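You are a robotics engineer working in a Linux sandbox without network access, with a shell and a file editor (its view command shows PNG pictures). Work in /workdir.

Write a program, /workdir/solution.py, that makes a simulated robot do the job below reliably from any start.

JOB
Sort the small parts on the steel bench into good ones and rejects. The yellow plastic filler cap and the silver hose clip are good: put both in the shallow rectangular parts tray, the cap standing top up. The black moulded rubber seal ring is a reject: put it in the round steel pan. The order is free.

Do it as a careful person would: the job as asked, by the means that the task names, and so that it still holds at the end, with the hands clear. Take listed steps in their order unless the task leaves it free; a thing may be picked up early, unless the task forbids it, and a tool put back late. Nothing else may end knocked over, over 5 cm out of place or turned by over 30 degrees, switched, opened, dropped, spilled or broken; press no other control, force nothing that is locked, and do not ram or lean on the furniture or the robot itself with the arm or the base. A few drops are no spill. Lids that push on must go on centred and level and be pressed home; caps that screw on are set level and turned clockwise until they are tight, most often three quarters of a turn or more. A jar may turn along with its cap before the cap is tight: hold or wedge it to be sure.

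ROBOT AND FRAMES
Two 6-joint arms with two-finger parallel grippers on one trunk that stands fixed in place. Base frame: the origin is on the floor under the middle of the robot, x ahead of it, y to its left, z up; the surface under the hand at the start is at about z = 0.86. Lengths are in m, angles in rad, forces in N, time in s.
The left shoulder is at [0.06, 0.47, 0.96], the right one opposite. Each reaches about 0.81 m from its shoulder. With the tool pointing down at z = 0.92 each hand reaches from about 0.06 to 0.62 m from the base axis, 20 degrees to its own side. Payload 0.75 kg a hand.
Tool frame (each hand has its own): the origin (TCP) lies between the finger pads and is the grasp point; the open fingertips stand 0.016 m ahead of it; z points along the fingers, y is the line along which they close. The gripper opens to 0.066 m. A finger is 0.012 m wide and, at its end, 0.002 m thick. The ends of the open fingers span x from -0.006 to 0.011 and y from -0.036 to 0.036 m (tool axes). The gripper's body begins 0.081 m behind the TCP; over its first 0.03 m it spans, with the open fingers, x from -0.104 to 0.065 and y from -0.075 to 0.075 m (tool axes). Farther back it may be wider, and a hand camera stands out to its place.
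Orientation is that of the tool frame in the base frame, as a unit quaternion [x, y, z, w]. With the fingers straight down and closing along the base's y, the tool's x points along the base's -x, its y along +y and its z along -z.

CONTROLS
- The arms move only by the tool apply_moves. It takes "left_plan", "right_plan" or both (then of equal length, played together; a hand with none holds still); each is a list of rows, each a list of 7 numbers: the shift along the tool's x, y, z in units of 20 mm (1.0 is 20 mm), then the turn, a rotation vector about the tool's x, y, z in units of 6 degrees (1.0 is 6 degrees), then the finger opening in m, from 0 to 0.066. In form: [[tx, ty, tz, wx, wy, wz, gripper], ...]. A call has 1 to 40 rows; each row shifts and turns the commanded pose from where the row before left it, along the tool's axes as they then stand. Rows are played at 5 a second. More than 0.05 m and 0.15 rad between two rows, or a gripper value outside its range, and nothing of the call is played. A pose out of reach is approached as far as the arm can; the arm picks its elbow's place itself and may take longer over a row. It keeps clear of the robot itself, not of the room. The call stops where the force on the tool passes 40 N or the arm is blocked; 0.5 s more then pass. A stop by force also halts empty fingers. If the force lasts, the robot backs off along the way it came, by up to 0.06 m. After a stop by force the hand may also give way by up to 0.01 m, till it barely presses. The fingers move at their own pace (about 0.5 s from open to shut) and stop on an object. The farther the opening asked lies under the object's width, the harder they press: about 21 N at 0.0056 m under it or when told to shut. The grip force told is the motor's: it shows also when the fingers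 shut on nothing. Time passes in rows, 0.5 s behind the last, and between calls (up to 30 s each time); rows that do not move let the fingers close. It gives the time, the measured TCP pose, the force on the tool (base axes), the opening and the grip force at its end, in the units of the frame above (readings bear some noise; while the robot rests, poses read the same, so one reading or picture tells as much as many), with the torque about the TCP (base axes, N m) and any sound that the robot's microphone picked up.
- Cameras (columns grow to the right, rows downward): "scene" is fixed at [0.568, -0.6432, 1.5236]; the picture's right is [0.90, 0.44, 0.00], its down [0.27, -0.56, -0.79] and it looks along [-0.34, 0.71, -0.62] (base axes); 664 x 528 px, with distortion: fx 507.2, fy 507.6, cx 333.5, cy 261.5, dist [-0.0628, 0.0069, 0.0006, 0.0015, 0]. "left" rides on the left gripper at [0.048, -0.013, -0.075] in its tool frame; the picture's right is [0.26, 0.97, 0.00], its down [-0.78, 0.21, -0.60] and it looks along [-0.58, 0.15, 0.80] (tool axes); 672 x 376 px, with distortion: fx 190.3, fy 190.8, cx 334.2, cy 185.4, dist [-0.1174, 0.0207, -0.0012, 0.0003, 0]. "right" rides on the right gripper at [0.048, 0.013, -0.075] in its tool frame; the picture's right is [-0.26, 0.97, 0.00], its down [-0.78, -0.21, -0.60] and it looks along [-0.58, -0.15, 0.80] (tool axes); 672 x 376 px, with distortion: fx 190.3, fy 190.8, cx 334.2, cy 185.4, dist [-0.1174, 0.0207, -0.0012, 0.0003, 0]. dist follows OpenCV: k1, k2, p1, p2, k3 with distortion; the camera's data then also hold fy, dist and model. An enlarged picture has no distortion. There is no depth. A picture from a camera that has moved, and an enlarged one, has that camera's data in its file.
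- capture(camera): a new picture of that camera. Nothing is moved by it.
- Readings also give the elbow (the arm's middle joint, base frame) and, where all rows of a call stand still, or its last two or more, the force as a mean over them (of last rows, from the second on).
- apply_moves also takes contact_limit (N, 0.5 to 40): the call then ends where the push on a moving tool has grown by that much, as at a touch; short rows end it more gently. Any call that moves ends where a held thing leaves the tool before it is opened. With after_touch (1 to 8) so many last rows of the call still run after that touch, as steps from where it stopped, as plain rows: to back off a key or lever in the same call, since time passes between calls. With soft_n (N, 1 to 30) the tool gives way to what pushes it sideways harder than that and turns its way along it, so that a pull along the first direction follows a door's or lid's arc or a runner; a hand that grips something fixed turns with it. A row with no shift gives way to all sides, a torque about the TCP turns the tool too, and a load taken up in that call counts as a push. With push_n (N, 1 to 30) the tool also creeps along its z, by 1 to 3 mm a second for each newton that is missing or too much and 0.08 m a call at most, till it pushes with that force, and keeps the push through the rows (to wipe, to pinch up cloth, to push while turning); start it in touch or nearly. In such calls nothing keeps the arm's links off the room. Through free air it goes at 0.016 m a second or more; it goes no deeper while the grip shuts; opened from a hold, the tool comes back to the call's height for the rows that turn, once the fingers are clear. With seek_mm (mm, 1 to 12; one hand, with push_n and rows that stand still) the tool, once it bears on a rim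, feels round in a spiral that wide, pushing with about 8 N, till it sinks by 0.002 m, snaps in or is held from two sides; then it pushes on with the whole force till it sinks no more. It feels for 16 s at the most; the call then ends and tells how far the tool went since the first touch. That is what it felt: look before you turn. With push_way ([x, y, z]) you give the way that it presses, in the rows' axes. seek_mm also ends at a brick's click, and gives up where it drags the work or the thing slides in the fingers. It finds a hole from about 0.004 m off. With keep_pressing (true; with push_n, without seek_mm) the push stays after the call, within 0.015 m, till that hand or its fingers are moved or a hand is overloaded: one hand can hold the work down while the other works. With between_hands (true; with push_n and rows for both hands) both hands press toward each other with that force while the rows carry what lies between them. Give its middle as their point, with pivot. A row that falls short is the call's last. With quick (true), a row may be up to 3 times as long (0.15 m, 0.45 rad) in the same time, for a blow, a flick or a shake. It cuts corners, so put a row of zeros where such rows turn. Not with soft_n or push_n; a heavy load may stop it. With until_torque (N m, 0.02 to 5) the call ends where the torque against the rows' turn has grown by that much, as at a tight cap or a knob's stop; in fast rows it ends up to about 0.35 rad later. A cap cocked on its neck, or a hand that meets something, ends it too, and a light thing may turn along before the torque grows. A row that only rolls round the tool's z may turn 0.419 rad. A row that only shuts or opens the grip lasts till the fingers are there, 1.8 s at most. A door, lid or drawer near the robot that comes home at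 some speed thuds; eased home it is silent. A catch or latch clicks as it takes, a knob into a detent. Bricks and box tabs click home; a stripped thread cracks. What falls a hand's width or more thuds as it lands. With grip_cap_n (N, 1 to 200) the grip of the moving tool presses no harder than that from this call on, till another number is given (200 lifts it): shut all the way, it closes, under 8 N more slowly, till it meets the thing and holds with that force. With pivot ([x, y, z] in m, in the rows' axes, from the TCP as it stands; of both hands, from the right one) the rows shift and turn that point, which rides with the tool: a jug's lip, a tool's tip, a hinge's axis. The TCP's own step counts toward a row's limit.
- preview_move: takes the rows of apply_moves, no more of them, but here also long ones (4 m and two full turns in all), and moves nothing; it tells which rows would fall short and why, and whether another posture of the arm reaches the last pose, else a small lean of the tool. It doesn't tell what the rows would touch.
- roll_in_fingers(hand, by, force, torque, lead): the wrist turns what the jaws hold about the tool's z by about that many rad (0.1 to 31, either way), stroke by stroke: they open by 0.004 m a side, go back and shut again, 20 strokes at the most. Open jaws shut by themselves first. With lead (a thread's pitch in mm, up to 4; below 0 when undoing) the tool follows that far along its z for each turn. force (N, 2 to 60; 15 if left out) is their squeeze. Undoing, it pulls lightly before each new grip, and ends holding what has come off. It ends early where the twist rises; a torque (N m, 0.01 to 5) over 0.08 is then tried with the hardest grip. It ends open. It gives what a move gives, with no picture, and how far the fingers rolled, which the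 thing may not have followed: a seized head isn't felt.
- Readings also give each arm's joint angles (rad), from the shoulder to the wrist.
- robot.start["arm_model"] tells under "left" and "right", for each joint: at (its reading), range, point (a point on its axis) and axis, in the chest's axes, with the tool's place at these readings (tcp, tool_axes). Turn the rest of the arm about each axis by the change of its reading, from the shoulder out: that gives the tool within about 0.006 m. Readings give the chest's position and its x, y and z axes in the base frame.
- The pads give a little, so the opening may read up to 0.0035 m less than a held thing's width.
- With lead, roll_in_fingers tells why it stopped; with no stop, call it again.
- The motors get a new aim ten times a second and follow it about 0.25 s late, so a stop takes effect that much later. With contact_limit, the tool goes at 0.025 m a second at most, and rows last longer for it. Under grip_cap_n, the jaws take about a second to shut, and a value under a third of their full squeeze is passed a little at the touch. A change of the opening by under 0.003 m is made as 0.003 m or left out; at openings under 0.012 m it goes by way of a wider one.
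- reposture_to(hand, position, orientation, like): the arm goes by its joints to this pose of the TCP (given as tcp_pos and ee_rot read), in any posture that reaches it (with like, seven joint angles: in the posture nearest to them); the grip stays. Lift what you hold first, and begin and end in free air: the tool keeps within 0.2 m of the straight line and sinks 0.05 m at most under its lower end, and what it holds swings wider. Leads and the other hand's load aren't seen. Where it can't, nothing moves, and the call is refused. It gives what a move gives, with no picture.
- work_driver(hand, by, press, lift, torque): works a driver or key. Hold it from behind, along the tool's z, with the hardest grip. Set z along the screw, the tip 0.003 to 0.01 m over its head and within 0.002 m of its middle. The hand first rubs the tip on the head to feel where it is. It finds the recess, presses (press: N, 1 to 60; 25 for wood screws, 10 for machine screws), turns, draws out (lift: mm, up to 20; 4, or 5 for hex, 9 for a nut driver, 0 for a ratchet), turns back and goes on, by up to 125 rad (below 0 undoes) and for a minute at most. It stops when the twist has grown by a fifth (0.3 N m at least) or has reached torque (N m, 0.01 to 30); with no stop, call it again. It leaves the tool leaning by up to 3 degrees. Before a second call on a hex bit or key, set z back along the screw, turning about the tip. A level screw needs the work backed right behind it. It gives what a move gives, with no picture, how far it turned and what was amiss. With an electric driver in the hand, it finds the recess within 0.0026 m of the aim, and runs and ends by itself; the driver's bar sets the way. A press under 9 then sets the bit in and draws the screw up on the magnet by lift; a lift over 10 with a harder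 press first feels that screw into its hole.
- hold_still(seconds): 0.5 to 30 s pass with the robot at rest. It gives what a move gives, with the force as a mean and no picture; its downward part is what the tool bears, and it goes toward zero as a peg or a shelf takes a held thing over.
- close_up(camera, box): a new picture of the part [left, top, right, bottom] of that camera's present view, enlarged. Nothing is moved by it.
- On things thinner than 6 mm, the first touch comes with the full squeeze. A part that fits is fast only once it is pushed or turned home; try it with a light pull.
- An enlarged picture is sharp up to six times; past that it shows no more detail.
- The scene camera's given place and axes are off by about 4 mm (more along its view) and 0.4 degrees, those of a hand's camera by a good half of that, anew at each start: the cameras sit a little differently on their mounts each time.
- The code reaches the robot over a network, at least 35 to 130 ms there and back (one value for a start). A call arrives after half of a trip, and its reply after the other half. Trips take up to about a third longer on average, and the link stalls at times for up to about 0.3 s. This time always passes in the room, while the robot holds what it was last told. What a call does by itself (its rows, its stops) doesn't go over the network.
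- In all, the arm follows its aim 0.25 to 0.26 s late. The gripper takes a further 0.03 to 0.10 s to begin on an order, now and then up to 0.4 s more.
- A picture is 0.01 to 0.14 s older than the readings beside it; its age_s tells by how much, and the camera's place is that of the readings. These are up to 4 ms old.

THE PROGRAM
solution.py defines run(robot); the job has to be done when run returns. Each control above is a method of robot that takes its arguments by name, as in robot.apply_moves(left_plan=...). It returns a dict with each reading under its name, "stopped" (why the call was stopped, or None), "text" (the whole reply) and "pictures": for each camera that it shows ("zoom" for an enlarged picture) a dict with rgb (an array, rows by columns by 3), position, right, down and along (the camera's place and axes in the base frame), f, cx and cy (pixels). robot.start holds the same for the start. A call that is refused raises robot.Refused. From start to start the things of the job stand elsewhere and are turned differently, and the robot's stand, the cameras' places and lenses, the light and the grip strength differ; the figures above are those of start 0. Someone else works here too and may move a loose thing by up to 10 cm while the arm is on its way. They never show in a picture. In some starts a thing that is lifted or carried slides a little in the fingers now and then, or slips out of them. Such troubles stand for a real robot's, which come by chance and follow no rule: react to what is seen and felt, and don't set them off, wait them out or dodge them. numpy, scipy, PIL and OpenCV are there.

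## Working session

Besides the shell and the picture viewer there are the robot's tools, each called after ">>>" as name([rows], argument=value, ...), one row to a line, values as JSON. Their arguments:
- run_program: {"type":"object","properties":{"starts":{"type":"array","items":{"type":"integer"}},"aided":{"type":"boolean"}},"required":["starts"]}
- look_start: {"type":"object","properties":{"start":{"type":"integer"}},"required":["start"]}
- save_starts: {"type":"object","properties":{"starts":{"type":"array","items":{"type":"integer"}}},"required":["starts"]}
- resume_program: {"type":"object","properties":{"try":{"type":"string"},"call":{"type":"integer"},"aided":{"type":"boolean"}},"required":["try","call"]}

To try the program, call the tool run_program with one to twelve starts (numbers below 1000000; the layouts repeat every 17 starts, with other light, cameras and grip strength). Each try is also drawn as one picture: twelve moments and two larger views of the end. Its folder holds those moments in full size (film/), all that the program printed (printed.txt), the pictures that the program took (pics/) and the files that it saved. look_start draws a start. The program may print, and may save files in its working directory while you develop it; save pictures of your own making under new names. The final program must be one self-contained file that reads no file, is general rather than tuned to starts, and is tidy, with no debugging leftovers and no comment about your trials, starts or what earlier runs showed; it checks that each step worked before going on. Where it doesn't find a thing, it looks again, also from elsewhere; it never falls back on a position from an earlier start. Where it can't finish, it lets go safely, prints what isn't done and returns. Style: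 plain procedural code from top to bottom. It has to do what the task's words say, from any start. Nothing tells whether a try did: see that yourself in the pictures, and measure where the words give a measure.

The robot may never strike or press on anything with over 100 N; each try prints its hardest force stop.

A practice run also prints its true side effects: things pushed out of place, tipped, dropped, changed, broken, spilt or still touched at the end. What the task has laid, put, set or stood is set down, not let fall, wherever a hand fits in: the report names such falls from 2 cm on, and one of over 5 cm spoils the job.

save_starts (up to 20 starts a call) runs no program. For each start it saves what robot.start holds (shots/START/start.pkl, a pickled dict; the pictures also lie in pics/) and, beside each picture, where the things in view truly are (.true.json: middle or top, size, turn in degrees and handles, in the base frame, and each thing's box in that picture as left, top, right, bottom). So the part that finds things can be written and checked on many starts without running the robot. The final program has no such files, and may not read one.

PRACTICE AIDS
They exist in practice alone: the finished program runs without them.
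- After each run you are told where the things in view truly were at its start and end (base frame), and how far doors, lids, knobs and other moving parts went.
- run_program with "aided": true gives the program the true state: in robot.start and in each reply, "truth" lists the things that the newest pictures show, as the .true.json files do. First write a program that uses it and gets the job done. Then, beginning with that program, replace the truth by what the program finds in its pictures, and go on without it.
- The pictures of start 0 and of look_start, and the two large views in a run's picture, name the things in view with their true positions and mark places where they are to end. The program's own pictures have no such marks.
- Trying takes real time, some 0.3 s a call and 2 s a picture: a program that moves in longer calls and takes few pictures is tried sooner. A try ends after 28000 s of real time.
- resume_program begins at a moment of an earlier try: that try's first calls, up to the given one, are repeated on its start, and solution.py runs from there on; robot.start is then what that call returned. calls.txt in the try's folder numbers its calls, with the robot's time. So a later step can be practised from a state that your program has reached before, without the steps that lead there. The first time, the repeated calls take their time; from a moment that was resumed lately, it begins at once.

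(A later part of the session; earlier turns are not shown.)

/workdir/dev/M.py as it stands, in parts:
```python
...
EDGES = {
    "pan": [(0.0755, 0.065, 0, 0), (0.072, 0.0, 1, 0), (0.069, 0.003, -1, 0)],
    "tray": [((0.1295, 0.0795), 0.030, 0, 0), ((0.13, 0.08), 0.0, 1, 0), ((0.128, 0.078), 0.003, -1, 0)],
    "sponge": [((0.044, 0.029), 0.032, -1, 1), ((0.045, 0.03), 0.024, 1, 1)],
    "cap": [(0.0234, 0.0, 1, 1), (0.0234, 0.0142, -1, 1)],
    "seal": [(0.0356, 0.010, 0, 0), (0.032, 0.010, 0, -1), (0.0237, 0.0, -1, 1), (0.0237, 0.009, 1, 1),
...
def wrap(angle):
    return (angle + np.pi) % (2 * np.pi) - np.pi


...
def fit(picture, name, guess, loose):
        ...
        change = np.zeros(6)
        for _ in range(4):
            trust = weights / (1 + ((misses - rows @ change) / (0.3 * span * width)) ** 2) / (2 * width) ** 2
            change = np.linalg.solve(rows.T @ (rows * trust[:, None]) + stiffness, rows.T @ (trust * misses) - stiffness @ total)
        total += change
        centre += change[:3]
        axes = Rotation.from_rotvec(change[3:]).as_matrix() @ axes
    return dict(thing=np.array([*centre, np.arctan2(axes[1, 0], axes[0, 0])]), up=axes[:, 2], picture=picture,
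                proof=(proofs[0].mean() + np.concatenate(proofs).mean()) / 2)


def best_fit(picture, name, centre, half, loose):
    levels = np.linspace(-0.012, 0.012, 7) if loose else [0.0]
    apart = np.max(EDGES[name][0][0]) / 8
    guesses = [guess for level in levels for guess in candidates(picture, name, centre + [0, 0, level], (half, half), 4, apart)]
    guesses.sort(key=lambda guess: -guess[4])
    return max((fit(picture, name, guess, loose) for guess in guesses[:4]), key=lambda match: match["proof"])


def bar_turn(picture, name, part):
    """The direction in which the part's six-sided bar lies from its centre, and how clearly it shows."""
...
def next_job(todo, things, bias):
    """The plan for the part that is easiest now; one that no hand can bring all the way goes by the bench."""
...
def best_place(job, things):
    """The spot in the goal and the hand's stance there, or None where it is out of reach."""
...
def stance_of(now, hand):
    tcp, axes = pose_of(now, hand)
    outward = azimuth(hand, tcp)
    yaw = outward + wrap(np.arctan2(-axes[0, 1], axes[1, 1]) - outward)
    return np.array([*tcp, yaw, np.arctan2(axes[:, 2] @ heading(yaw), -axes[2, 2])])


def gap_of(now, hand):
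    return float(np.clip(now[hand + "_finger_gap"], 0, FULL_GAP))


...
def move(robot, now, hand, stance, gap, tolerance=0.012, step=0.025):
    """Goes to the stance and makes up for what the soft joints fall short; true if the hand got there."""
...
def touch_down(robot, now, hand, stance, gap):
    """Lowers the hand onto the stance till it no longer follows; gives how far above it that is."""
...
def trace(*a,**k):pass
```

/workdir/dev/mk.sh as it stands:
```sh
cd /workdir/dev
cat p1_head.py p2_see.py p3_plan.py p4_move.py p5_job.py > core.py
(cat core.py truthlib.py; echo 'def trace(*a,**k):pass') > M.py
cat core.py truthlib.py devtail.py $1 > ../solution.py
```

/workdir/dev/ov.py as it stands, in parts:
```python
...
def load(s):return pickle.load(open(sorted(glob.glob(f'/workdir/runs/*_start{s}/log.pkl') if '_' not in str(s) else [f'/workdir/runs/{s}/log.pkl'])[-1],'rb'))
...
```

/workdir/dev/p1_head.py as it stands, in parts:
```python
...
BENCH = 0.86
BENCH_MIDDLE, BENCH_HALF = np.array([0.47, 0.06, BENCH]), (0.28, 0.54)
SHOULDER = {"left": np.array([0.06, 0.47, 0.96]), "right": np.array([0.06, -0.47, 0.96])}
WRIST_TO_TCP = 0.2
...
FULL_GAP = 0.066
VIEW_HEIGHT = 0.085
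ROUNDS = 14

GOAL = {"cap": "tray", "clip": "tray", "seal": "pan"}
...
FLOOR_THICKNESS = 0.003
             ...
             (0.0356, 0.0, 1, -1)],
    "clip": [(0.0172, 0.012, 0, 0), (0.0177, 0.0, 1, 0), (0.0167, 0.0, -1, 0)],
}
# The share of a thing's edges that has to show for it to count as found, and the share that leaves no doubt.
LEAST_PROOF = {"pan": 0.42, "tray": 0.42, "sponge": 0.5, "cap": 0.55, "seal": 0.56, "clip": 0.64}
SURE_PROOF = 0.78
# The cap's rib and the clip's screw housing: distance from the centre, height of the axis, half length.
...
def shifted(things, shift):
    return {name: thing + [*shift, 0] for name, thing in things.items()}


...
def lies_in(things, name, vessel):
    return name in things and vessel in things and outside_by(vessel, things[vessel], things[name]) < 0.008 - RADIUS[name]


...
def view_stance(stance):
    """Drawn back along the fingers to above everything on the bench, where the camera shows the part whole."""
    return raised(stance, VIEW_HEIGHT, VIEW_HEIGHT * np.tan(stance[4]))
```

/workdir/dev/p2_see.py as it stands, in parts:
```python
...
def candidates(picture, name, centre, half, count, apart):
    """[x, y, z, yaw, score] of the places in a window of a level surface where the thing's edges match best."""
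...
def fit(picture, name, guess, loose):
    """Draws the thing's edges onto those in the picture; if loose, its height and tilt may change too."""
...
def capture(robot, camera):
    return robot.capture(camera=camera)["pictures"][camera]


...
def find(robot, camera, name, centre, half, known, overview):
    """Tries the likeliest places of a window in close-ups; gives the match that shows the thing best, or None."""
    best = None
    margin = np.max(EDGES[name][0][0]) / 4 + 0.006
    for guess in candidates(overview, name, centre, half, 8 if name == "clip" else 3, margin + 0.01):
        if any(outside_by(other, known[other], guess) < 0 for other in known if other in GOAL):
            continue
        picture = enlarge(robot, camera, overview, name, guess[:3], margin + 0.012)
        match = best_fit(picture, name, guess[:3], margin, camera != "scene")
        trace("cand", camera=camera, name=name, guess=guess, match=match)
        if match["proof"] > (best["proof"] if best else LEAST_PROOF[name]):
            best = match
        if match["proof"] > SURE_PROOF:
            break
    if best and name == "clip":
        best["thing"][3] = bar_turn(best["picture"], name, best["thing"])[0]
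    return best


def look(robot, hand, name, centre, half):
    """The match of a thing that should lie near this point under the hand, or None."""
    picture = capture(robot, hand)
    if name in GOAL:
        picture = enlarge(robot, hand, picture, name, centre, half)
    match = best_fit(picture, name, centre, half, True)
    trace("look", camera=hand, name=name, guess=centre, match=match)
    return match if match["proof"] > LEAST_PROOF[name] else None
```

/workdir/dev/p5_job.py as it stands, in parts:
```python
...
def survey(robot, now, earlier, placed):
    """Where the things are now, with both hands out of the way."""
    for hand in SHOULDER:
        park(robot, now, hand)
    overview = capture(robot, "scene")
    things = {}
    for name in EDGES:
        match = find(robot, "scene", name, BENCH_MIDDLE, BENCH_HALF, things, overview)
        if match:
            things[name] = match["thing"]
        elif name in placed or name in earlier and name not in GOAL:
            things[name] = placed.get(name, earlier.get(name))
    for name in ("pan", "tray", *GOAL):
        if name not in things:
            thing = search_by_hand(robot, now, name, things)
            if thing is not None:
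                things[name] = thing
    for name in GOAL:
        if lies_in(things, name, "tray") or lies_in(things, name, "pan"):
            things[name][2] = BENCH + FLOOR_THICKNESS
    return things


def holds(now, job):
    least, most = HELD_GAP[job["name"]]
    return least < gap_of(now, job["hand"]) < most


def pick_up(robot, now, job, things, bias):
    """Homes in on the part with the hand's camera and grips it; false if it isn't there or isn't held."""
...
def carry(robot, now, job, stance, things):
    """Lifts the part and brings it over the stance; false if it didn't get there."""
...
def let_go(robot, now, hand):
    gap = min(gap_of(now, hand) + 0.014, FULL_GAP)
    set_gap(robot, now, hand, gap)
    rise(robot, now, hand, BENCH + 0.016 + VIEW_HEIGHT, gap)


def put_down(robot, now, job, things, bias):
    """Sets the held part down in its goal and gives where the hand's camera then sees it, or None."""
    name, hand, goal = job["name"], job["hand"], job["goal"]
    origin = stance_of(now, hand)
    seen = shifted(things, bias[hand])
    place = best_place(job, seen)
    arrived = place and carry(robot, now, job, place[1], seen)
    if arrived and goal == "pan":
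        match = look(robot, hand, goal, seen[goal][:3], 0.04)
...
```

View /tmp/a.png

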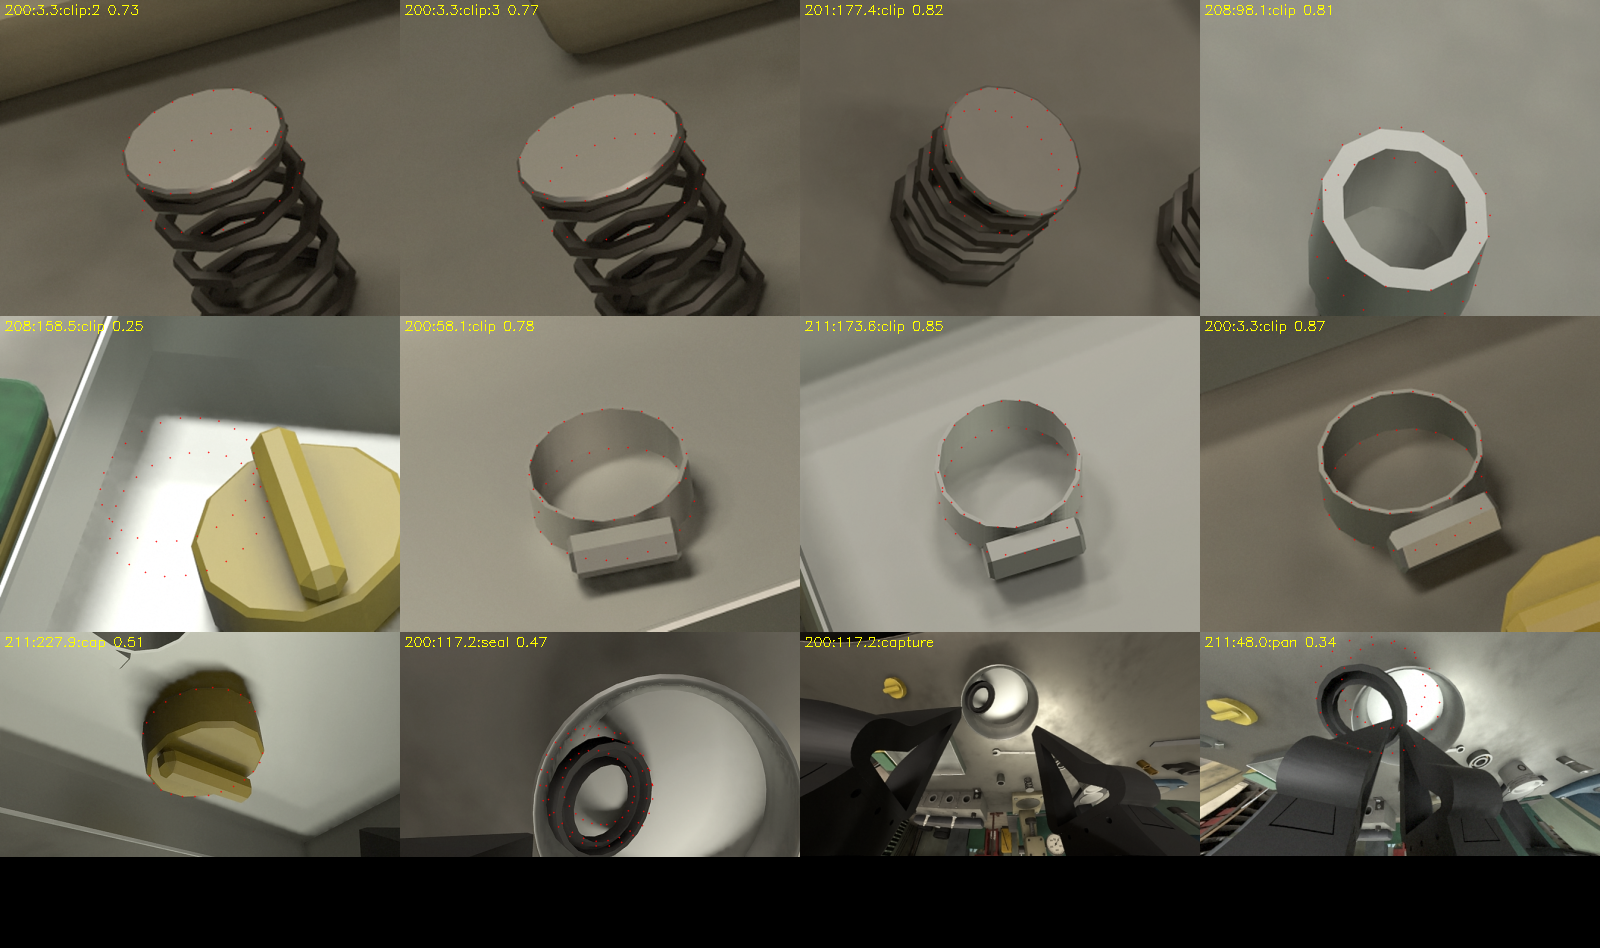

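```bash
cd /workdir/dev; cat > t_bar.py <<'E'
from ov import *
seen=set();rows=[]
for f in sorted(glob.glob('/workdir/runs/007*/log.pkl')):
    for e in pickle.load(open(f,'rb')):
        if e['tag']=='cand' and e['name']=='clip' and e['camera']=='scene' and e['match']['proof']>0.45:
            m=e['match'];key=(f,tuple(np.round(m['thing'][:2]*50)))
            if key in seen:continue
            seen.add(key);y,b=bar_turn(m['picture'],'clip',m['thing']);true=np.linalg.norm(m['thing'][:2]-e['T']['clip'][:2])<0.025
            rows.append((true,f"{f[-11:-8]} {np.round(m['thing'][:2],2)} p{m['proof']:.2f} b{b:.2f}"+(" dy%.0f"%np.degrees(wrap(y-e['T']['clip'][3])) if true else '')))
for t in(True,False):print(t,' | '.join(r for k,r in rows if k==t))
o=[]
for f in sorted(glob.glob('/workdir/runs/00[56]*/log.pkl')):
    for e in pickle.load(open(f,'rb')):
        if e['tag']=='szoom' and e['name']=='clip':
            m=best_fit(e['pic'],'clip',e['T']['clip'][:3],0.025,False);y,b=bar_turn(e['pic'],'clip',m['thing'])
            o.append(f"{'tray' if e['T']['clip'][2]>0.862 else ''} p{m['proof']:.2f} b{b:.2f} dy%.0f"%np.degrees(wrap(y-e['T']['clip'][3])))
print(' | '.join(o))
E
python t_bar.py
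```

```text
True 200 [0.39 0.09] p0.87 b0.96 dy-1 | 200 [0.5  0.12] p0.78 b0.97 dy-1 | 201 [ 0.38 -0.09] p0.86 b0.85 dy0 | 208 [ 0.45 -0.16] p0.85 b0.63 dy-1 | 208 [ 0.51 -0.1 ] p0.72 b0.70 dy-1 | 211 [ 0.47 -0.19] p0.88 b0.99 dy-1 | 211 [ 0.46 -0.2 ] p0.87 b0.99 dy-1 | 211 [ 0.62 -0.1 ] p0.85 b1.00 dy-1
False 200 [0.58 0.54] p0.52 b0.76 | 200 [0.68 0.5 ] p0.46 b0.70 | 200 [0.72 0.44] p0.73 b0.70 | 200 [0.72 0.51] p0.77 b0.69 | 201 [0.58 0.55] p0.46 b0.88 | 201 [0.63 0.33] p0.48 b0.30 | 201 [0.67 0.45] p0.82 b0.64 | 208 [0.69 0.45] p0.45 b0.87 | 208 [0.74 0.23] p0.81 b0.32
 p0.89 b0.92 dy-1 | tray p0.80 b0.62 dy-2 |  p0.83 b0.78 dy-1 | tray p0.88 b0.62 dy44 |  p0.86 b0.85 dy-2 | tray p0.79 b0.70 dy1 |  p0.85 b1.00 dy0 | tray p0.87 b0.31 dy150 |  p0.88 b0.83 dy1 | tray p0.85 b0.47 dy-2 |  p0.87 b0.86 dy0 | tray p0.73 b0.45 dy-18 |  p0.85 b0.82 dy-1 | tray p0.88 b0.98 dy0 |  p0.85 b0.94 dy-1 | tray p0.83 b0.97 dy1
```

```bash
cd /workdir/dev; sed -i 's/proof=(proofs\[0\].mean() + np.concatenate(proofs).mean()) \/ 2)/proof=(proofs[0].mean() + np.concatenate(proofs).mean()) \/ 2, ps=[p.mean() for p in proofs])/' p2_see.py; sh mk.sh; cat > t_clip.py <<'E'
from ov import *
import M
M.EDGES['clip']=[(0.0172,0.012,0,0),(0.0166,0.012,-1,-1),(0.0177,0.012,1,1),(0.0177,0.0,1,0),(0.0167,0.0,-1,0)]
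D={};seen=set()
def add(k,m):D.setdefault(k,[]).append(m['ps'] if len(m['ps'])==5 else [np.nan]*5)
for f in sorted(glob.glob('/workdir/runs/00[567]*/log.pkl')):
    for e in pickle.load(open(f,'rb')):
        if e['tag']=='szoom' and e['name']=='clip':add('scene tray' if e['T']['clip'][2]>0.862 else 'scene bench',best_fit(e['pic'],'clip',e['T']['clip'][:3],0.025,False))
        if e['tag'] in('hover0','hover1','after') and e['name']=='clip':add(e['tag'],best_fit(e['pic'],'clip',e['T']['clip'][:3],0.022,True))
        if e['tag'] in('cand','look') and e['name']=='clip' and e['match']['proof']>0.45:
            m=e['match'];key=(f,e['camera'],tuple(np.round(m['thing'][:2]*50)))
            if key in seen:continue
            seen.add(key);true=np.linalg.norm(m['thing'][:2]-e['T']['clip'][:2])<0.025
            add(('scene' if e['camera']=='scene' else 'hand')+(' true' if true else ' FALSE'),best_fit(m['picture'],'clip',m['thing'][:3],0.008,e['camera']!='scene'))
for k,v in D.items():print(f'{k:12s}',' | '.join(' '.join('%2.0f'%min(99,100*x) for x in r) for r in v))
E
python t_clip.py
```

```text
scene bench  99 99 99 61 42 | 99 99 99 46 34 | 99 99 99 49 35 | 99 99 99 42 42 | 99 99 99 81 23 | 99 84 70 46 51 | 99 99 99 59 32 | 97 99 97 63 38
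hover0       99 99 99 28 29 | 99 99 99 34 49 | 99 99 97 33 48 | 99 99 99 80 40 | 99 92 83 45 56 | 99 89 99 37 57 | 99 99 99 32 70 | 99 99 99 64 18 | 99 99 99 29 41 | 99 99 99 40 59
hover1       99 99 99 35 35 | 44  1 12 16 16 | 99 99 97 60 37 | 99 99 99 75 47 | 94 69 27 47 37 | 99 89 81 37 37 | 99 99 98 38 61 | 97 99 99 62 27 | 92 85 99 30 46 | 99 99 99 65 54
after        99 99 90 34 30 | 99 99 87 32 61 | 99 99 96 84 51 | 99 98 90 41 53 | 87  0 34 51 71 | 97 80 96 39 66 | 99 99 91 62 24 | 99 99 93 47 68
scene tray   90 13 20 55 47 | 99 99 96 72 35 | 96  6 36 41 34 | 97 99 83 64 34 | 96 97 45 66 37 | 83 20 18 40 56 | 95 94 81 80 60 | 99 99 89 52 39
scene FALSE  62  0 99 50  6 | 54 32 19  9 39 | 88  5 61 36 18 | 89  0 61 41 22 | 50  1 97 36  1 | 56  0 85  6 40 | 94  0 91 68 20 | 51  1 99 51  4 | 71  0 79 29 30
scene true   99 99 99 42 68 | 97 94 75 40 31 | 99 99 99 63 32 | 99 99 97 52 50 | 87 99 49 14 39 | 99 99 99 69 36 | 99 99 99 66 29 | 99 99 83 52 30
hand true    99 99 95 30 56 | 99 99 93 36 60 | 99 89 96 64 51 | 85  9 44 61 28 | 99 99 99 32 28 | 99 99 99 58 32 | 99 89 85 82 61
hand FALSE   61 43 12 64 37 | 56  3 21 73 45
```

```bash
cd /workdir/dev; python - <<'E'
import re
def sub(f,a,b):
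    s=open(f).read();assert s.count(a)==1,(f,a,s.count(a));open(f,'w').write(s.replace(a,b))
sub('p1_head.py','''    "clip": [(0.0172, 0.012, 0, 0), (0.0177, 0.0, 1, 0), (0.0167, 0.0, -1, 0)],''','''    "clip": [(0.0172, 0.012, 0, 0), (0.0166, 0.012, -1, -1), (0.0177, 0.012, 1, 1), (0.0177, 0.0, 1, 0),
             (0.0167, 0.0, -1, 0)],''')
sub('p1_head.py','''BENCH_MIDDLE, BENCH_HALF = np.array([0.47, 0.06, BENCH]), (0.28, 0.54)
''','''WHOLE_BENCH = np.array([0.47, 0.06, BENCH]), (0.28, 0.54)
BENCH_FRONT = np.array([0.38, 0.04, BENCH]), (0.21, 0.52)
''')
sub('p1_head.py','"cap": 0.55, "seal": 0.56, "clip": 0.64}','"cap": 0.48, "seal": 0.54, "clip": 0.62}')
sub('p1_head.py','SURE_PROOF = 0.78','SURE_PROOF = 0.76')
sub('p2_see.py','8 if name == "clip" else 3','5 if name == "clip" else 2')
sub('p2_see.py','''def look(robot, hand''','''def new_place(robot, vessel, thing):
    """Where the vessel stands if the scene camera shows it better elsewhere than where it stood, else None."""
    overview = capture(robot, "scene")
    old = fit(overview, vessel, thing, False)
    guesses = candidates(overview, vessel, thing[:3], (0.12, 0.12), 6, 0.015)
    new = max((fit(overview, vessel, guess, False) for guess in guesses), key=lambda match: match["proof"])
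    trace("look", camera="scene", name=vessel, guess=thing, match=old)
    trace("look", camera="scene", name=vessel, guess=thing, match=new)
    if new["proof"] > max(old["proof"] + 0.1, 0.35):
        return new["thing"]
    return None


def look(robot, hand''')
sub('p5_job.py','''        match = find(robot, "scene", name, BENCH_MIDDLE, BENCH_HALF, things, overview)
        if match:
''','''        windows = [BENCH_FRONT if name in GOAL else WHOLE_BENCH]
        if name in GOAL and "tray" in things:
            inside = things["tray"][:3] + [0, 0, FLOOR_THICKNESS], (0.12, 0.12)
            windows.insert(0 if name in placed and GOAL[name] == "tray" else 1, inside)
        match = next(filter(None, (find(robot, "scene", name, *window, things, overview) for window in windows)), None)
        if match:
''')
s=open('p5_job.py').read()
s=s[:s.index('def put_down')]+'''def bring_over(robot, now, job, things, bias):
    """Carries the part over its goal, following that if it has been moved; gives the spot and stance, or None."""
    hand, goal = job["hand"], job["goal"]
    for check in ("scene", "scene", hand, None):
        seen = shifted(things, bias[hand])
        place = best_place(job, seen)
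        if not place or not carry(robot, now, job, place[1], seen):
            return None
        if check == "scene" and goal != "bench":
            moved = new_place(robot, goal, things[goal])
            if moved is not None:
                shift = [*(moved - things[goal])[:2], 0]
                things.update(shifted({name: things[name] for name in GOAL if lies_in(things, name, goal)}, shift))
                things[goal] = moved
                continue
        if check is None or goal != "pan":
            return place
        match = look(robot, hand, goal, seen[goal][:3], 0.04)
        if not match:
            return place
        bias[hand] = match["thing"][:3] - things[goal][:3]
        seen = shifted(things, bias[hand])
        place = best_place(job, seen)
        return place if place and carry(robot, now, job, place[1], seen) else None


def put_down(robot, now, job, things, bias):
    """Sets the held part down in its goal and gives the spot; where that fails, it goes back where it lay."""
    name, hand = job["name"], job["hand"]
    origin = stance_of(now, hand)
    place = bring_over(robot, now, job, things, bias)
    if place:
        above = touch_down(robot, now, hand, place[1], 0.0)
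        trace("set", above=above, gap=gap_of(now, hand))
        if above < 0.016 and holds(now, job):
            let_go(robot, now, hand)
            move(robot, now, hand, view_stance(place[1]), FULL_GAP, 0.015)
            return place[0]
    trace("failed", held=holds(now, job))
    if holds(now, job) and carry(robot, now, job, origin, shifted(things, bias[hand])):
        touch_down(robot, now, hand, origin, 0.0)
    let_go(robot, now, hand)
    return None


def run(robot):
    now = dict(robot.start)
    bias = {hand: np.zeros(3) for hand in SHOULDER}
    things, placed, set_down = {}, {}, set()
    for remaining in range(ROUNDS, -1, -1):
        things = survey(robot, now, things, placed)
        todo = [name for name in GOAL if name not in set_down or not lies_in(things, name, GOAL[name])]
        trace("survey", things=things)
        job = next_job(todo, things, bias) if remaining else None
        if job is None:
            break
        trace("job", job=job)
        name, hand = job["name"], job["hand"]
        placed.pop(name, None)
        set_down.discard(name)
        if not pick_up(robot, now, job, things, bias):
            trace("nopick")
            let_go(robot, now, hand)
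            continue
        spot = put_down(robot, now, job, things, bias)
        if spot is not None:
            set_down.add(name)
            match = look(robot, hand, name, spot, 0.025)
            if match:
                placed[name] = match["thing"] - [*bias[hand], 0]
    for name in todo:
        print(f"Not done: the {name} is not set down in the {GOAL[name]}.")
    if not todo:
        print("Done: the cap and the clip are in the tray, the seal is in the pan.")
'''
open('p5_job.py','w').write(s)
sub('p1_head.py','ROUNDS = 14','ROUNDS = 8')
E
sh mk.sh; cat > rep.py <<'E'
import sys,re,glob
for d in sorted(glob.glob(f'/workdir/runs/{sys.argv[1]}*/trace.txt')):
    o=[];tg=None
    for l in open(d):
        w=l.split()
        if l.startswith('@'):
            if w[1]=='JOB':o.append(f"\n    {w[0]} {w[2]} {w[3][0]}{w[5]} c{w[-1]}")
            elif w[1]=='LOOK':o.append(f"{w[2][0] if w[2]=='scene' else ''}{w[4][3:]}"+('(%s)'%l.split('d=[')[1].split(']')[0].replace(' ','') if max(abs(int(x)) for x in l.split('d=[')[1].split(']')[0].split(','))>14 else ''))
            elif w[1] in('TOUCH','GRIP','SET','FAILED','NOPICK'):o.append(w[1][0]+''.join(x.split('=')[1][:5]+',' for x in w[2:])[:-1]);tg=float(w[0][1:]) if w[1]=='GRIP' else tg
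            elif w[1]=='SURVEY':
                miss=[n for n in('pan','tray','cap','clip','seal') if n+'[' not in l]
                bad=[m for m in re.findall(r'(\w+)\[[^]]*\]e\[(-?\d+), (-?\d+)\]',l) if max(abs(int(m[1])),abs(int(m[2])))>22]
                if miss or bad:o.append(f"SURVEY{miss}{bad}")
            elif w[1]=='CAND':
                if w[2]!='scene' and (not o or o[-1]!='hs'):o.append('hs')
            else:o.append(' '.join(w[1:]))
        elif 'STOP' in l:o.append(f"[{'LOST' if 'left the tool' in l else 'STOP'} t{w[0]} +{float(w[0])-(tg or 0):.0f}s z{w[5][:5]}]")
        elif 'SHORT' in l:o.append('short')
    print(d.split('/')[3],' '.join(o))
E
```

```text
(no output)
```

>>> run_program(starts=[202,203,204,205,206,207,209,210,212,213,214,215], aided=true)

```text
start 202: the program ran to its end; ended at 199 s after 157 calls; force stops 0; side effects: none; picture: runs/008_start202/film.png
truly, at the start (base frame, m): oil filler cap middle [0.33, -0.18, 0.873], turned -90.0 degrees; parts tray top [0.52, -0.18, 0.863], turned -90.0 degrees; 36 mm hose clip middle [0.395, -0.154, 0.866], turned 111.0 degrees; 72 mm oil seal middle [0.311, -0.092, 0.865], turned -48.0 degrees; drip pan middle [0.342, 0.232, 0.893], turned -165.0 degrees; parts tray middle [0.52, -0.18, 0.875], turned -90.0 degrees; combination spanner middle [0.53, 0.159, 0.864], turned -96.0 degrees; sponge middle [0.52, -0.35, 0.876]; fitting bench bushes drawer middle [0.342, -0.09, 0.721], slid to 0.0 (shut 0.0, open 0.288); wrench socket middle [0.65, 0.08, 0.879], turned -90.0 degrees
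truly, at the end (base frame, m): oil filler cap middle [0.512, -0.154, 0.876], turned -129.0 degrees; parts tray top [0.524, -0.186, 0.863], turned -90.0 degrees; 36 mm hose clip middle [0.528, -0.236, 0.869], turned 148.0 degrees; 72 mm oil seal middle [0.36, 0.249, 0.869], turned 21.0 degrees; drip pan middle [0.339, 0.237, 0.893], turned -165.0 degrees; sponge middle [0.52, -0.35, 0.876]
truly, parts that move: fitting bench bushes drawer slides from 0 (shut) to 288 (open) mm: 0 at the start, 0 to 0 on the way, 0 at the end; fitting bench sockets drawer slides from 0 (shut) to 288 (open) mm: 0 at the start, 0 to 0 on the way, 0 at the end; valve spring retainer slides from 0 (shut) to 18 (open) mm: -0 at the start, -0 to -0 on the way, -0 at the end
Done: the cap and the clip are in the tray, the seal is in the pan.

start 203: the program ran to its end; ended at 215 s after 178 calls; force stops 0; side effects: none; picture: runs/008_start203/film.png
truly, at the start (base frame, m): oil filler cap middle [0.33, -0.08, 0.873], turned -90.0 degrees; parts tray top [0.52, -0.08, 0.863], turned -90.0 degrees; 36 mm hose clip middle [0.352, -0.238, 0.866], turned 27.0 degrees; 72 mm oil seal middle [0.346, 0.016, 0.865], turned -27.0 degrees; drip pan middle [0.339, 0.286, 0.893], turned -35.0 degrees; sponge middle [0.52, -0.25, 0.876]; parts tray middle [0.52, -0.08, 0.875], turned -90.0 degrees; combination spanner middle [0.53, 0.259, 0.864], turned -96.0 degrees; fitting bench bushes drawer middle [0.342, 0.01, 0.721], slid to 0.0 (shut 0.0, open 0.288)
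truly, at the end (base frame, m): oil filler cap middle [0.53, -0.079, 0.876], turned -79.0 degrees; parts tray top [0.515, -0.084, 0.863], turned -90.0 degrees; 36 mm hose clip middle [0.514, -0.133, 0.869], turned 12.0 degrees; 72 mm oil seal middle [0.344, 0.269, 0.869], turned 7.0 degrees; drip pan middle [0.337, 0.294, 0.893], turned -34.0 degrees; 62 mm ball bearing middle [0.59, 0.4, 0.869], turned -90.0 degrees
truly, parts that move: fitting bench bushes drawer slides from 0 (shut) to 288 (open) mm: 0 at the start, 0 to 0 on the way, 0 at the end; fitting bench sockets drawer slides from 0 (shut) to 288 (open) mm: 0 at the start, 0 to 0 on the way, 0 at the end; valve spring retainer slides from 0 (shut) to 18 (open) mm: -0 at the start, -0 to -0 on the way, -0 at the end
Done: the cap and the clip are in the tray, the seal is in the pan.

start 204: the program ran to its end; ended at 247 s after 208 calls; force stops 0; side effects: head cap tipped; picture: runs/008_start204/film.png
truly, at the start (base frame, m): oil filler cap middle [0.33, -0.08, 0.873], turned -90.0 degrees; parts tray top [0.52, -0.08, 0.863], turned -90.0 degrees; 36 mm hose clip middle [0.357, -0.238, 0.866], turned -155.0 degrees; 72 mm oil seal middle [0.356, 0.036, 0.865], turned -140.0 degrees; drip pan middle [0.323, 0.208, 0.893], turned -180.0 degrees; parts tray middle [0.52, -0.08, 0.875], turned -90.0 degrees; sponge middle [0.52, -0.25, 0.876]; combination spanner middle [0.53, 0.259, 0.864], turned -96.0 degrees; fitting bench bushes drawer middle [0.342, 0.01, 0.721], slid to 0.0 (shut 0.0, open 0.288)
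truly, at the end (base frame, m): oil filler cap middle [0.539, -0.073, 0.876], turned -97.0 degrees; parts tray top [0.52, -0.08, 0.863], turned -90.0 degrees; 36 mm hose clip middle [0.504, -0.13, 0.869], turned -172.0 degrees; 72 mm oil seal middle [0.341, 0.209, 0.869], turned -148.0 degrees; drip pan middle [0.322, 0.21, 0.893], turned -180.0 degrees; 62 mm ball bearing middle [0.59, 0.4, 0.869], turned -90.0 degrees
truly, parts that move: fitting bench bushes drawer slides from 0 (shut) to 288 (open) mm: 0 at the start, 0 to 0 on the way, 0 at the end; fitting bench sockets drawer slides from 0 (shut) to 288 (open) mm: 0 at the start, 0 to 0 on the way, 0 at the end; fitting bench springs drawer slides from 0 (shut) to 288 (open) mm: 0 at the start, 0 to 0 on the way, 0 at the end; valve spring retainer slides from 0 (shut) to 18 (open) mm: -0 at the start, -0 to -0 on the way, -0 at the end
Done: the cap and the clip are in the tray, the seal is in the pan.

start 205: the program ran to its end; ended at 224 s after 188 calls; force stops 0; side effects: none; picture: runs/008_start205/film.png
truly, at the start (base frame, m): oil filler cap middle [0.38, 0.02, 0.873], turned -90.0 degrees; parts tray top [0.57, 0.02, 0.863], turned -90.0 degrees; 36 mm hose clip middle [0.412, -0.137, 0.866], turned -10.0 degrees; 72 mm oil seal middle [0.387, 0.108, 0.865], turned 177.0 degrees; drip pan middle [0.393, 0.297, 0.893], turned -74.0 degrees; parts tray middle [0.57, 0.02, 0.875], turned -90.0 degrees; sponge middle [0.57, -0.15, 0.876]; fitting bench bushes drawer middle [0.392, 0.11, 0.721], slid to 0.0 (shut 0.0, open 0.288); combination spanner middle [0.58, 0.359, 0.864], turned -96.0 degrees
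truly, at the end (base frame, m): oil filler cap middle [0.563, 0.088, 0.876], turned -30.0 degrees; parts tray top [0.57, 0.021, 0.863], turned -90.0 degrees; 36 mm hose clip middle [0.582, -0.023, 0.869], turned 47.0 degrees; 72 mm oil seal middle [0.389, 0.278, 0.869], turned -163.0 degrees; drip pan middle [0.392, 0.295, 0.893], turned -74.0 degrees
truly, parts that move: fitting bench bushes drawer slides from 0 (shut) to 288 (open) mm: 0 at the start, 0 to 0 on the way, 0 at the end; fitting bench sockets drawer slides from 0 (shut) to 288 (open) mm: 0 at the start, 0 to 0 on the way, 0 at the end; fitting bench springs drawer slides from 0 (shut) to 288 (open) mm: 0 at the start, 0 to 0 on the way, 0 at the end; valve spring retainer slides from 0 (shut) to 18 (open) mm: -0 at the start, -0 to -0 on the way, -0 at the end
Done: the cap and the clip are in the tray, the seal is in the pan.

start 206: the program ran to its end; ended at 362 s after 290 calls; force stops 1, the hardest at 40 N; side effects: none; picture: runs/008_start206/film.png
truly, at the start (base frame, m): oil filler cap middle [0.38, 0.12, 0.873], turned -90.0 degrees; parts tray top [0.57, 0.12, 0.863], turned -90.0 degrees; 36 mm hose clip middle [0.392, -0.059, 0.866], turned 108.0 degrees; 72 mm oil seal middle [0.332, 0.206, 0.865], turned -142.0 degrees; drip pan middle [0.409, 0.472, 0.893], turned -69.0 degrees; parts tray middle [0.57, 0.12, 0.875], turned -90.0 degrees; combination spanner middle [0.58, 0.459, 0.864], turned -96.0 degrees; fitting bench bushes drawer middle [0.392, 0.21, 0.721], slid to 0.0 (shut 0.0, open 0.288)
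truly, at the end (base frame, m): oil filler cap middle [0.551, 0.178, 0.876], turned -49.0 degrees; parts tray top [0.57, 0.123, 0.863], turned -90.0 degrees; 36 mm hose clip middle [0.58, 0.119, 0.869], turned 119.0 degrees; 72 mm oil seal middle [0.403, 0.504, 0.869], turned -84.0 degrees; drip pan middle [0.407, 0.473, 0.893], turned -69.0 degrees; combination spanner middle [0.58, 0.459, 0.864], turned -96.0 degrees
truly, parts that move: fitting bench bushes drawer slides from 0 (shut) to 288 (open) mm: 0 at the start, 0 to 0 on the way, 0 at the end; fitting bench springs drawer slides from 0 (shut) to 288 (open) mm: 0 at the start, 0 to 0 on the way, 0 at the end; valve spring retainer slides from 0 (shut) to 18 (open) mm: -0 at the start, -0 to -0 on the way, -0 at the end
Done: the cap and the clip are in the tray, the seal is in the pan.

start 207: the program ran to its end; ended at 210 s after 172 calls; force stops 0; side effects: none; picture: runs/008_start207/film.png
truly, at the start (base frame, m): oil filler cap middle [0.33, -0.18, 0.873], turned -90.0 degrees; parts tray top [0.52, -0.18, 0.863], turned -90.0 degrees; 36 mm hose clip middle [0.262, -0.186, 0.866], turned 66.0 degrees; 72 mm oil seal middle [0.296, -0.076, 0.865], turned -162.0 degrees; drip pan middle [0.342, 0.138, 0.893], turned -162.0 degrees; sponge middle [0.52, -0.35, 0.876]; parts tray middle [0.52, -0.18, 0.875], turned -90.0 degrees; 62 mm ball bearing middle [0.59, 0.3, 0.869], turned -90.0 degrees; piston middle [0.69, 0.44, 0.894], turned -90.0 degrees; valve tappet middle [0.68, 0.6, 0.884], turned -90.0 degrees; plain rocker bush middle [0.64, 0.67, 0.874], turned -90.0 degrees; valve spring retainer middle [0.69, 0.26, 0.899], slid to -0.0 (shut 0.0, open 0.018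); combination spanner middle [0.53, 0.159, 0.864], turned -96.0 degrees; valve spring middle [0.69, 0.26, 0.874], turned -90.0 degrees
truly, at the end (base frame, m): oil filler cap middle [0.541, -0.219, 0.876], turned -99.0 degrees; parts tray top [0.521, -0.186, 0.863], turned -90.0 degrees; 36 mm hose clip middle [0.517, -0.129, 0.869], turned 19.0 degrees; 72 mm oil seal middle [0.346, 0.125, 0.869], turned -176.0 degrees; drip pan middle [0.346, 0.141, 0.893], turned -162.0 degrees; sponge middle [0.52, -0.35, 0.876]
truly, parts that move: valve spring retainer slides from 0 (shut) to 18 (open) mm: -0 at the start, -0 to -0 on the way, -0 at the end; fitting bench bushes drawer slides from 0 (shut) to 288 (open) mm: 0 at the start, 0 to 0 on the way, 0 at the end
Done: the cap and the clip are in the tray, the seal is in the pan.

start 209: the program ran to its end; ended at 201 s after 169 calls; force stops 0; side effects: none; picture: runs/008_start209/film.png
truly, at the start (base frame, m): oil filler cap middle [0.38, 0.07, 0.873], turned -90.0 degrees; parts tray top [0.57, 0.07, 0.863], turned -90.0 degrees; 36 mm hose clip middle [0.36, -0.068, 0.866], turned 71.0 degrees; 72 mm oil seal middle [0.326, 0.199, 0.865], turned 97.0 degrees; drip pan middle [0.433, 0.476, 0.893], turned 111.0 degrees; combination spanner middle [0.58, 0.409, 0.864], turned -96.0 degrees; parts tray middle [0.57, 0.07, 0.875], turned -90.0 degrees; fitting bench bushes drawer middle [0.392, 0.16, 0.721], slid to 0.0 (shut 0.0, open 0.288)
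truly, at the end (base frame, m): oil filler cap middle [0.552, 0.125, 0.876], turned -29.0 degrees; parts tray top [0.568, 0.069, 0.863], turned -90.0 degrees; 36 mm hose clip middle [0.569, 0.064, 0.869], turned 105.0 degrees; drip pan middle [0.432, 0.474, 0.893], turned 111.0 degrees; combination spanner middle [0.58, 0.409, 0.864], turned -96.0 degrees
truly, parts that move: fitting bench bushes drawer slides from 0 (shut) to 288 (open) mm: 0 at the start, 0 to 0 on the way, 0 at the end; fitting bench springs drawer slides from 0 (shut) to 288 (open) mm: 0 at the start, 0 to 0 on the way, 0 at the end; valve spring retainer slides from 0 (shut) to 18 (open) mm: -0 at the start, -0 to -0 on the way, -0 at the end
Done: the cap and the clip are in the tray, the seal is in the pan.

start 210: the program ran to its end; ended at 223 s after 173 calls; force stops 0; side effects: none; picture: runs/008_start210/film.png
truly, at the start (base frame, m): oil filler cap middle [0.33, -0.18, 0.873], turned -90.0 degrees; parts tray top [0.52, -0.18, 0.863], turned -90.0 degrees; 36 mm hose clip middle [0.389, -0.314, 0.866], turned 156.0 degrees; 72 mm oil seal middle [0.353, -0.073, 0.865], turned 61.0 degrees; drip pan middle [0.34, 0.214, 0.893], turned -58.0 degrees; sponge middle [0.52, -0.35, 0.876]; parts tray middle [0.52, -0.18, 0.875], turned -90.0 degrees; combination spanner middle [0.53, 0.159, 0.864], turned -96.0 degrees; fitting bench bushes drawer middle [0.342, -0.09, 0.721], slid to 0.0 (shut 0.0, open 0.288); wrench socket middle [0.65, 0.08, 0.879], turned -90.0 degrees
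truly, at the end (base frame, m): oil filler cap middle [0.518, -0.219, 0.876], turned -114.0 degrees; parts tray top [0.519, -0.176, 0.863], turned -90.0 degrees; 36 mm hose clip middle [0.495, -0.122, 0.869], turned 174.0 degrees; 72 mm oil seal middle [0.361, 0.229, 0.869], turned 135.0 degrees; drip pan middle [0.34, 0.214, 0.893], turned -58.0 degrees; sponge middle [0.52, -0.35, 0.876]
truly, parts that move: fitting bench bushes drawer slides from 0 (shut) to 288 (open) mm: 0 at the start, 0 to 0 on the way, 0 at the end; fitting bench sockets drawer slides from 0 (shut) to 288 (open) mm: 0 at the start, 0 to 0 on the way, 0 at the end; fitting bench springs drawer slides from 0 (shut) to 288 (open) mm: 0 at the start, 0 to 0 on the way, 0 at the end; valve spring retainer slides from 0 (shut) to 18 (open) mm: -0 at the start, -0 to -0 on the way, -0 at the end
Done: the cap and the clip are in the tray, the seal is in the pan.

start 212: the program ran to its end; ended at 219 s after 173 calls; force stops 0; side effects: none; picture: runs/008_start212/film.png
truly, at the start (base frame, m): oil filler cap middle [0.43, -0.08, 0.873], turned -90.0 degrees; parts tray top [0.62, -0.08, 0.863], turned -90.0 degrees; 36 mm hose clip middle [0.349, -0.125, 0.866], turned -110.0 degrees; 72 mm oil seal middle [0.397, 0.023, 0.865], turned 97.0 degrees; drip pan middle [0.449, 0.231, 0.893], turned 37.0 degrees; sponge middle [0.62, -0.25, 0.876]; parts tray middle [0.62, -0.08, 0.875], turned -90.0 degrees; fitting bench bushes drawer middle [0.442, 0.01, 0.721], slid to 0.0 (shut 0.0, open 0.288)
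truly, at the end (base frame, m): oil filler cap middle [0.604, -0.133, 0.876], turned -71.0 degrees; parts tray top [0.62, -0.081, 0.863], turned -90.0 degrees; 36 mm hose clip middle [0.649, -0.096, 0.869], turned -130.0 degrees; 72 mm oil seal middle [0.45, 0.199, 0.869], turned 91.0 degrees; drip pan middle [0.448, 0.23, 0.893], turned 36.0 degrees
truly, parts that move: fitting bench bushes drawer slides from 0 (shut) to 288 (open) mm: 0 at the start, 0 to 0 on the way, 0 at the end; fitting bench sockets drawer slides from 0 (shut) to 288 (open) mm: 0 at the start, 0 to 0 on the way, 0 at the end; fitting bench springs drawer slides from 0 (shut) to 288 (open) mm: 0 at the start, 0 to 0 on the way, 0 at the end; valve spring retainer slides from 0 (shut) to 18 (open) mm: -0 at the start, -0 to -0 on the way, -0 at the end
Done: the cap and the clip are in the tray, the seal is in the pan.

start 213: the program ran to its end; ended at 195 s after 158 calls; force stops 0; side effects: none; picture: runs/008_start213/film.png
truly, at the start (base frame, m): oil filler cap middle [0.33, -0.08, 0.873], turned -90.0 degrees; parts tray top [0.52, -0.08, 0.863], turned -90.0 degrees; 36 mm hose clip middle [0.4, -0.271, 0.866], turned -158.0 degrees; 72 mm oil seal middle [0.35, 0.049, 0.865], turned 36.0 degrees; drip pan middle [0.4, 0.277, 0.893], turned -7.0 degrees; parts tray middle [0.52, -0.08, 0.875], turned -90.0 degrees; combination spanner middle [0.53, 0.259, 0.864], turned -96.0 degrees; sponge middle [0.52, -0.25, 0.876]; fitting bench bushes drawer middle [0.342, 0.01, 0.721], slid to 0.0 (shut 0.0, open 0.288)
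truly, at the end (base frame, m): oil filler cap middle [0.531, -0.056, 0.876], turned -95.0 degrees; parts tray top [0.517, -0.077, 0.863], turned -90.0 degrees; 36 mm hose clip middle [0.503, -0.125, 0.869], turned -169.0 degrees; 72 mm oil seal middle [0.401, 0.261, 0.869], turned 78.0 degrees; drip pan middle [0.401, 0.28, 0.893], turned -7.0 degrees; 62 mm ball bearing middle [0.59, 0.4, 0.869], turned -90.0 degrees
truly, parts that move: fitting bench bushes drawer slides from 0 (shut) to 288 (open) mm: 0 at the start, 0 to 0 on the way, 0 at the end; fitting bench sockets drawer slides from 0 (shut) to 288 (open) mm: 0 at the start, 0 to 0 on the way, 0 at the end; fitting bench springs drawer slides from 0 (shut) to 288 (open) mm: 0 at the start, 0 to 0 on the way, 0 at the end; valve spring retainer slides from 0 (shut) to 18 (open) mm: -0 at the start, -0 to -0 on the way, -0 at the end
Done: the cap and the clip are in the tray, the seal is in the pan.

start 214: the program ran to its end; ended at 182 s after 163 calls; force stops 0; side effects: none; picture: runs/008_start214/film.png
truly, at the start (base frame, m): oil filler cap middle [0.38, 0.07, 0.873], turned -90.0 degrees; parts tray top [0.57, 0.07, 0.863], turned -90.0 degrees; 36 mm hose clip middle [0.416, -0.062, 0.866], turned 83.0 degrees; 72 mm oil seal middle [0.428, 0.161, 0.865], turned 168.0 degrees; drip pan middle [0.429, 0.465, 0.893], turned -33.0 degrees; parts tray middle [0.57, 0.07, 0.875], turned -90.0 degrees; fitting bench bushes drawer middle [0.392, 0.16, 0.721], slid to 0.0 (shut 0.0, open 0.288); combination spanner middle [0.58, 0.409, 0.864], turned -96.0 degrees
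truly, at the end (base frame, m): oil filler cap middle [0.56, 0.125, 0.876], turned -31.0 degrees; parts tray top [0.572, 0.067, 0.863], turned -90.0 degrees; 36 mm hose clip middle [0.58, 0.06, 0.869], turned 93.0 degrees; 72 mm oil seal middle [0.434, 0.44, 0.869], turned -174.0 degrees; drip pan middle [0.427, 0.46, 0.893], turned -34.0 degrees; combination spanner middle [0.58, 0.409, 0.864], turned -96.0 degrees
truly, parts that move: fitting bench bushes drawer slides from 0 (shut) to 288 (open) mm: 0 at the start, 0 to 0 on the way, 0 at the end; fitting bench springs drawer slides from 0 (shut) to 288 (open) mm: 0 at the start, 0 to 0 on the way, 0 at the end; valve spring retainer slides from 0 (shut) to 18 (open) mm: -0 at the start, -0 to -0 on the way, -0 at the end
Done: the cap and the clip are in the tray, the seal is in the pan.

start 215: the program ran to its end; ended at 239 s after 194 calls; force stops 2, the hardest at 47 N; side effects: none; picture: runs/008_start215/film.png
truly, at the start (base frame, m): oil filler cap middle [0.33, -0.08, 0.873], turned -90.0 degrees; parts tray top [0.52, -0.08, 0.863], turned -90.0 degrees; 36 mm hose clip middle [0.299, -0.197, 0.866], turned -131.0 degrees; 72 mm oil seal middle [0.344, 0.039, 0.865], turned -39.0 degrees; drip pan middle [0.371, 0.334, 0.893], turned 107.0 degrees; parts tray middle [0.52, -0.08, 0.875], turned -90.0 degrees; sponge middle [0.52, -0.25, 0.876]; combination spanner middle [0.53, 0.259, 0.864], turned -96.0 degrees; fitting bench bushes drawer middle [0.342, 0.01, 0.721], slid to 0.0 (shut 0.0, open 0.288); wrench socket middle [0.65, 0.18, 0.879], turned -90.0 degrees
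truly, at the end (base frame, m): oil filler cap middle [0.525, -0.087, 0.876], turned -39.0 degrees; parts tray top [0.513, -0.079, 0.863], turned -90.0 degrees; 36 mm hose clip middle [0.515, -0.158, 0.869], turned -91.0 degrees; 72 mm oil seal middle [0.369, 0.312, 0.869], turned -21.0 degrees; drip pan middle [0.365, 0.335, 0.893], turned 106.0 degrees; 62 mm ball bearing middle [0.59, 0.4, 0.869], turned -90.0 degrees
truly, parts that move: fitting bench bushes drawer slides from 0 (shut) to 288 (open) mm: 0 at the start, 0 to 0 on the way, 0 at the end; fitting bench sockets drawer slides from 0 (shut) to 288 (open) mm: 0 at the start, 0 to 0 on the way, 0 at the end; fitting bench springs drawer slides from 0 (shut) to 288 (open) mm: 0 at the start, 0 to 0 on the way, 0 at the end; valve spring retainer slides from 0 (shut) to 18 (open) mm: -0 at the start, -0 to -0 on the way, -0 at the end
Done: the cap and the clip are in the tray, the seal is in the pan.
```

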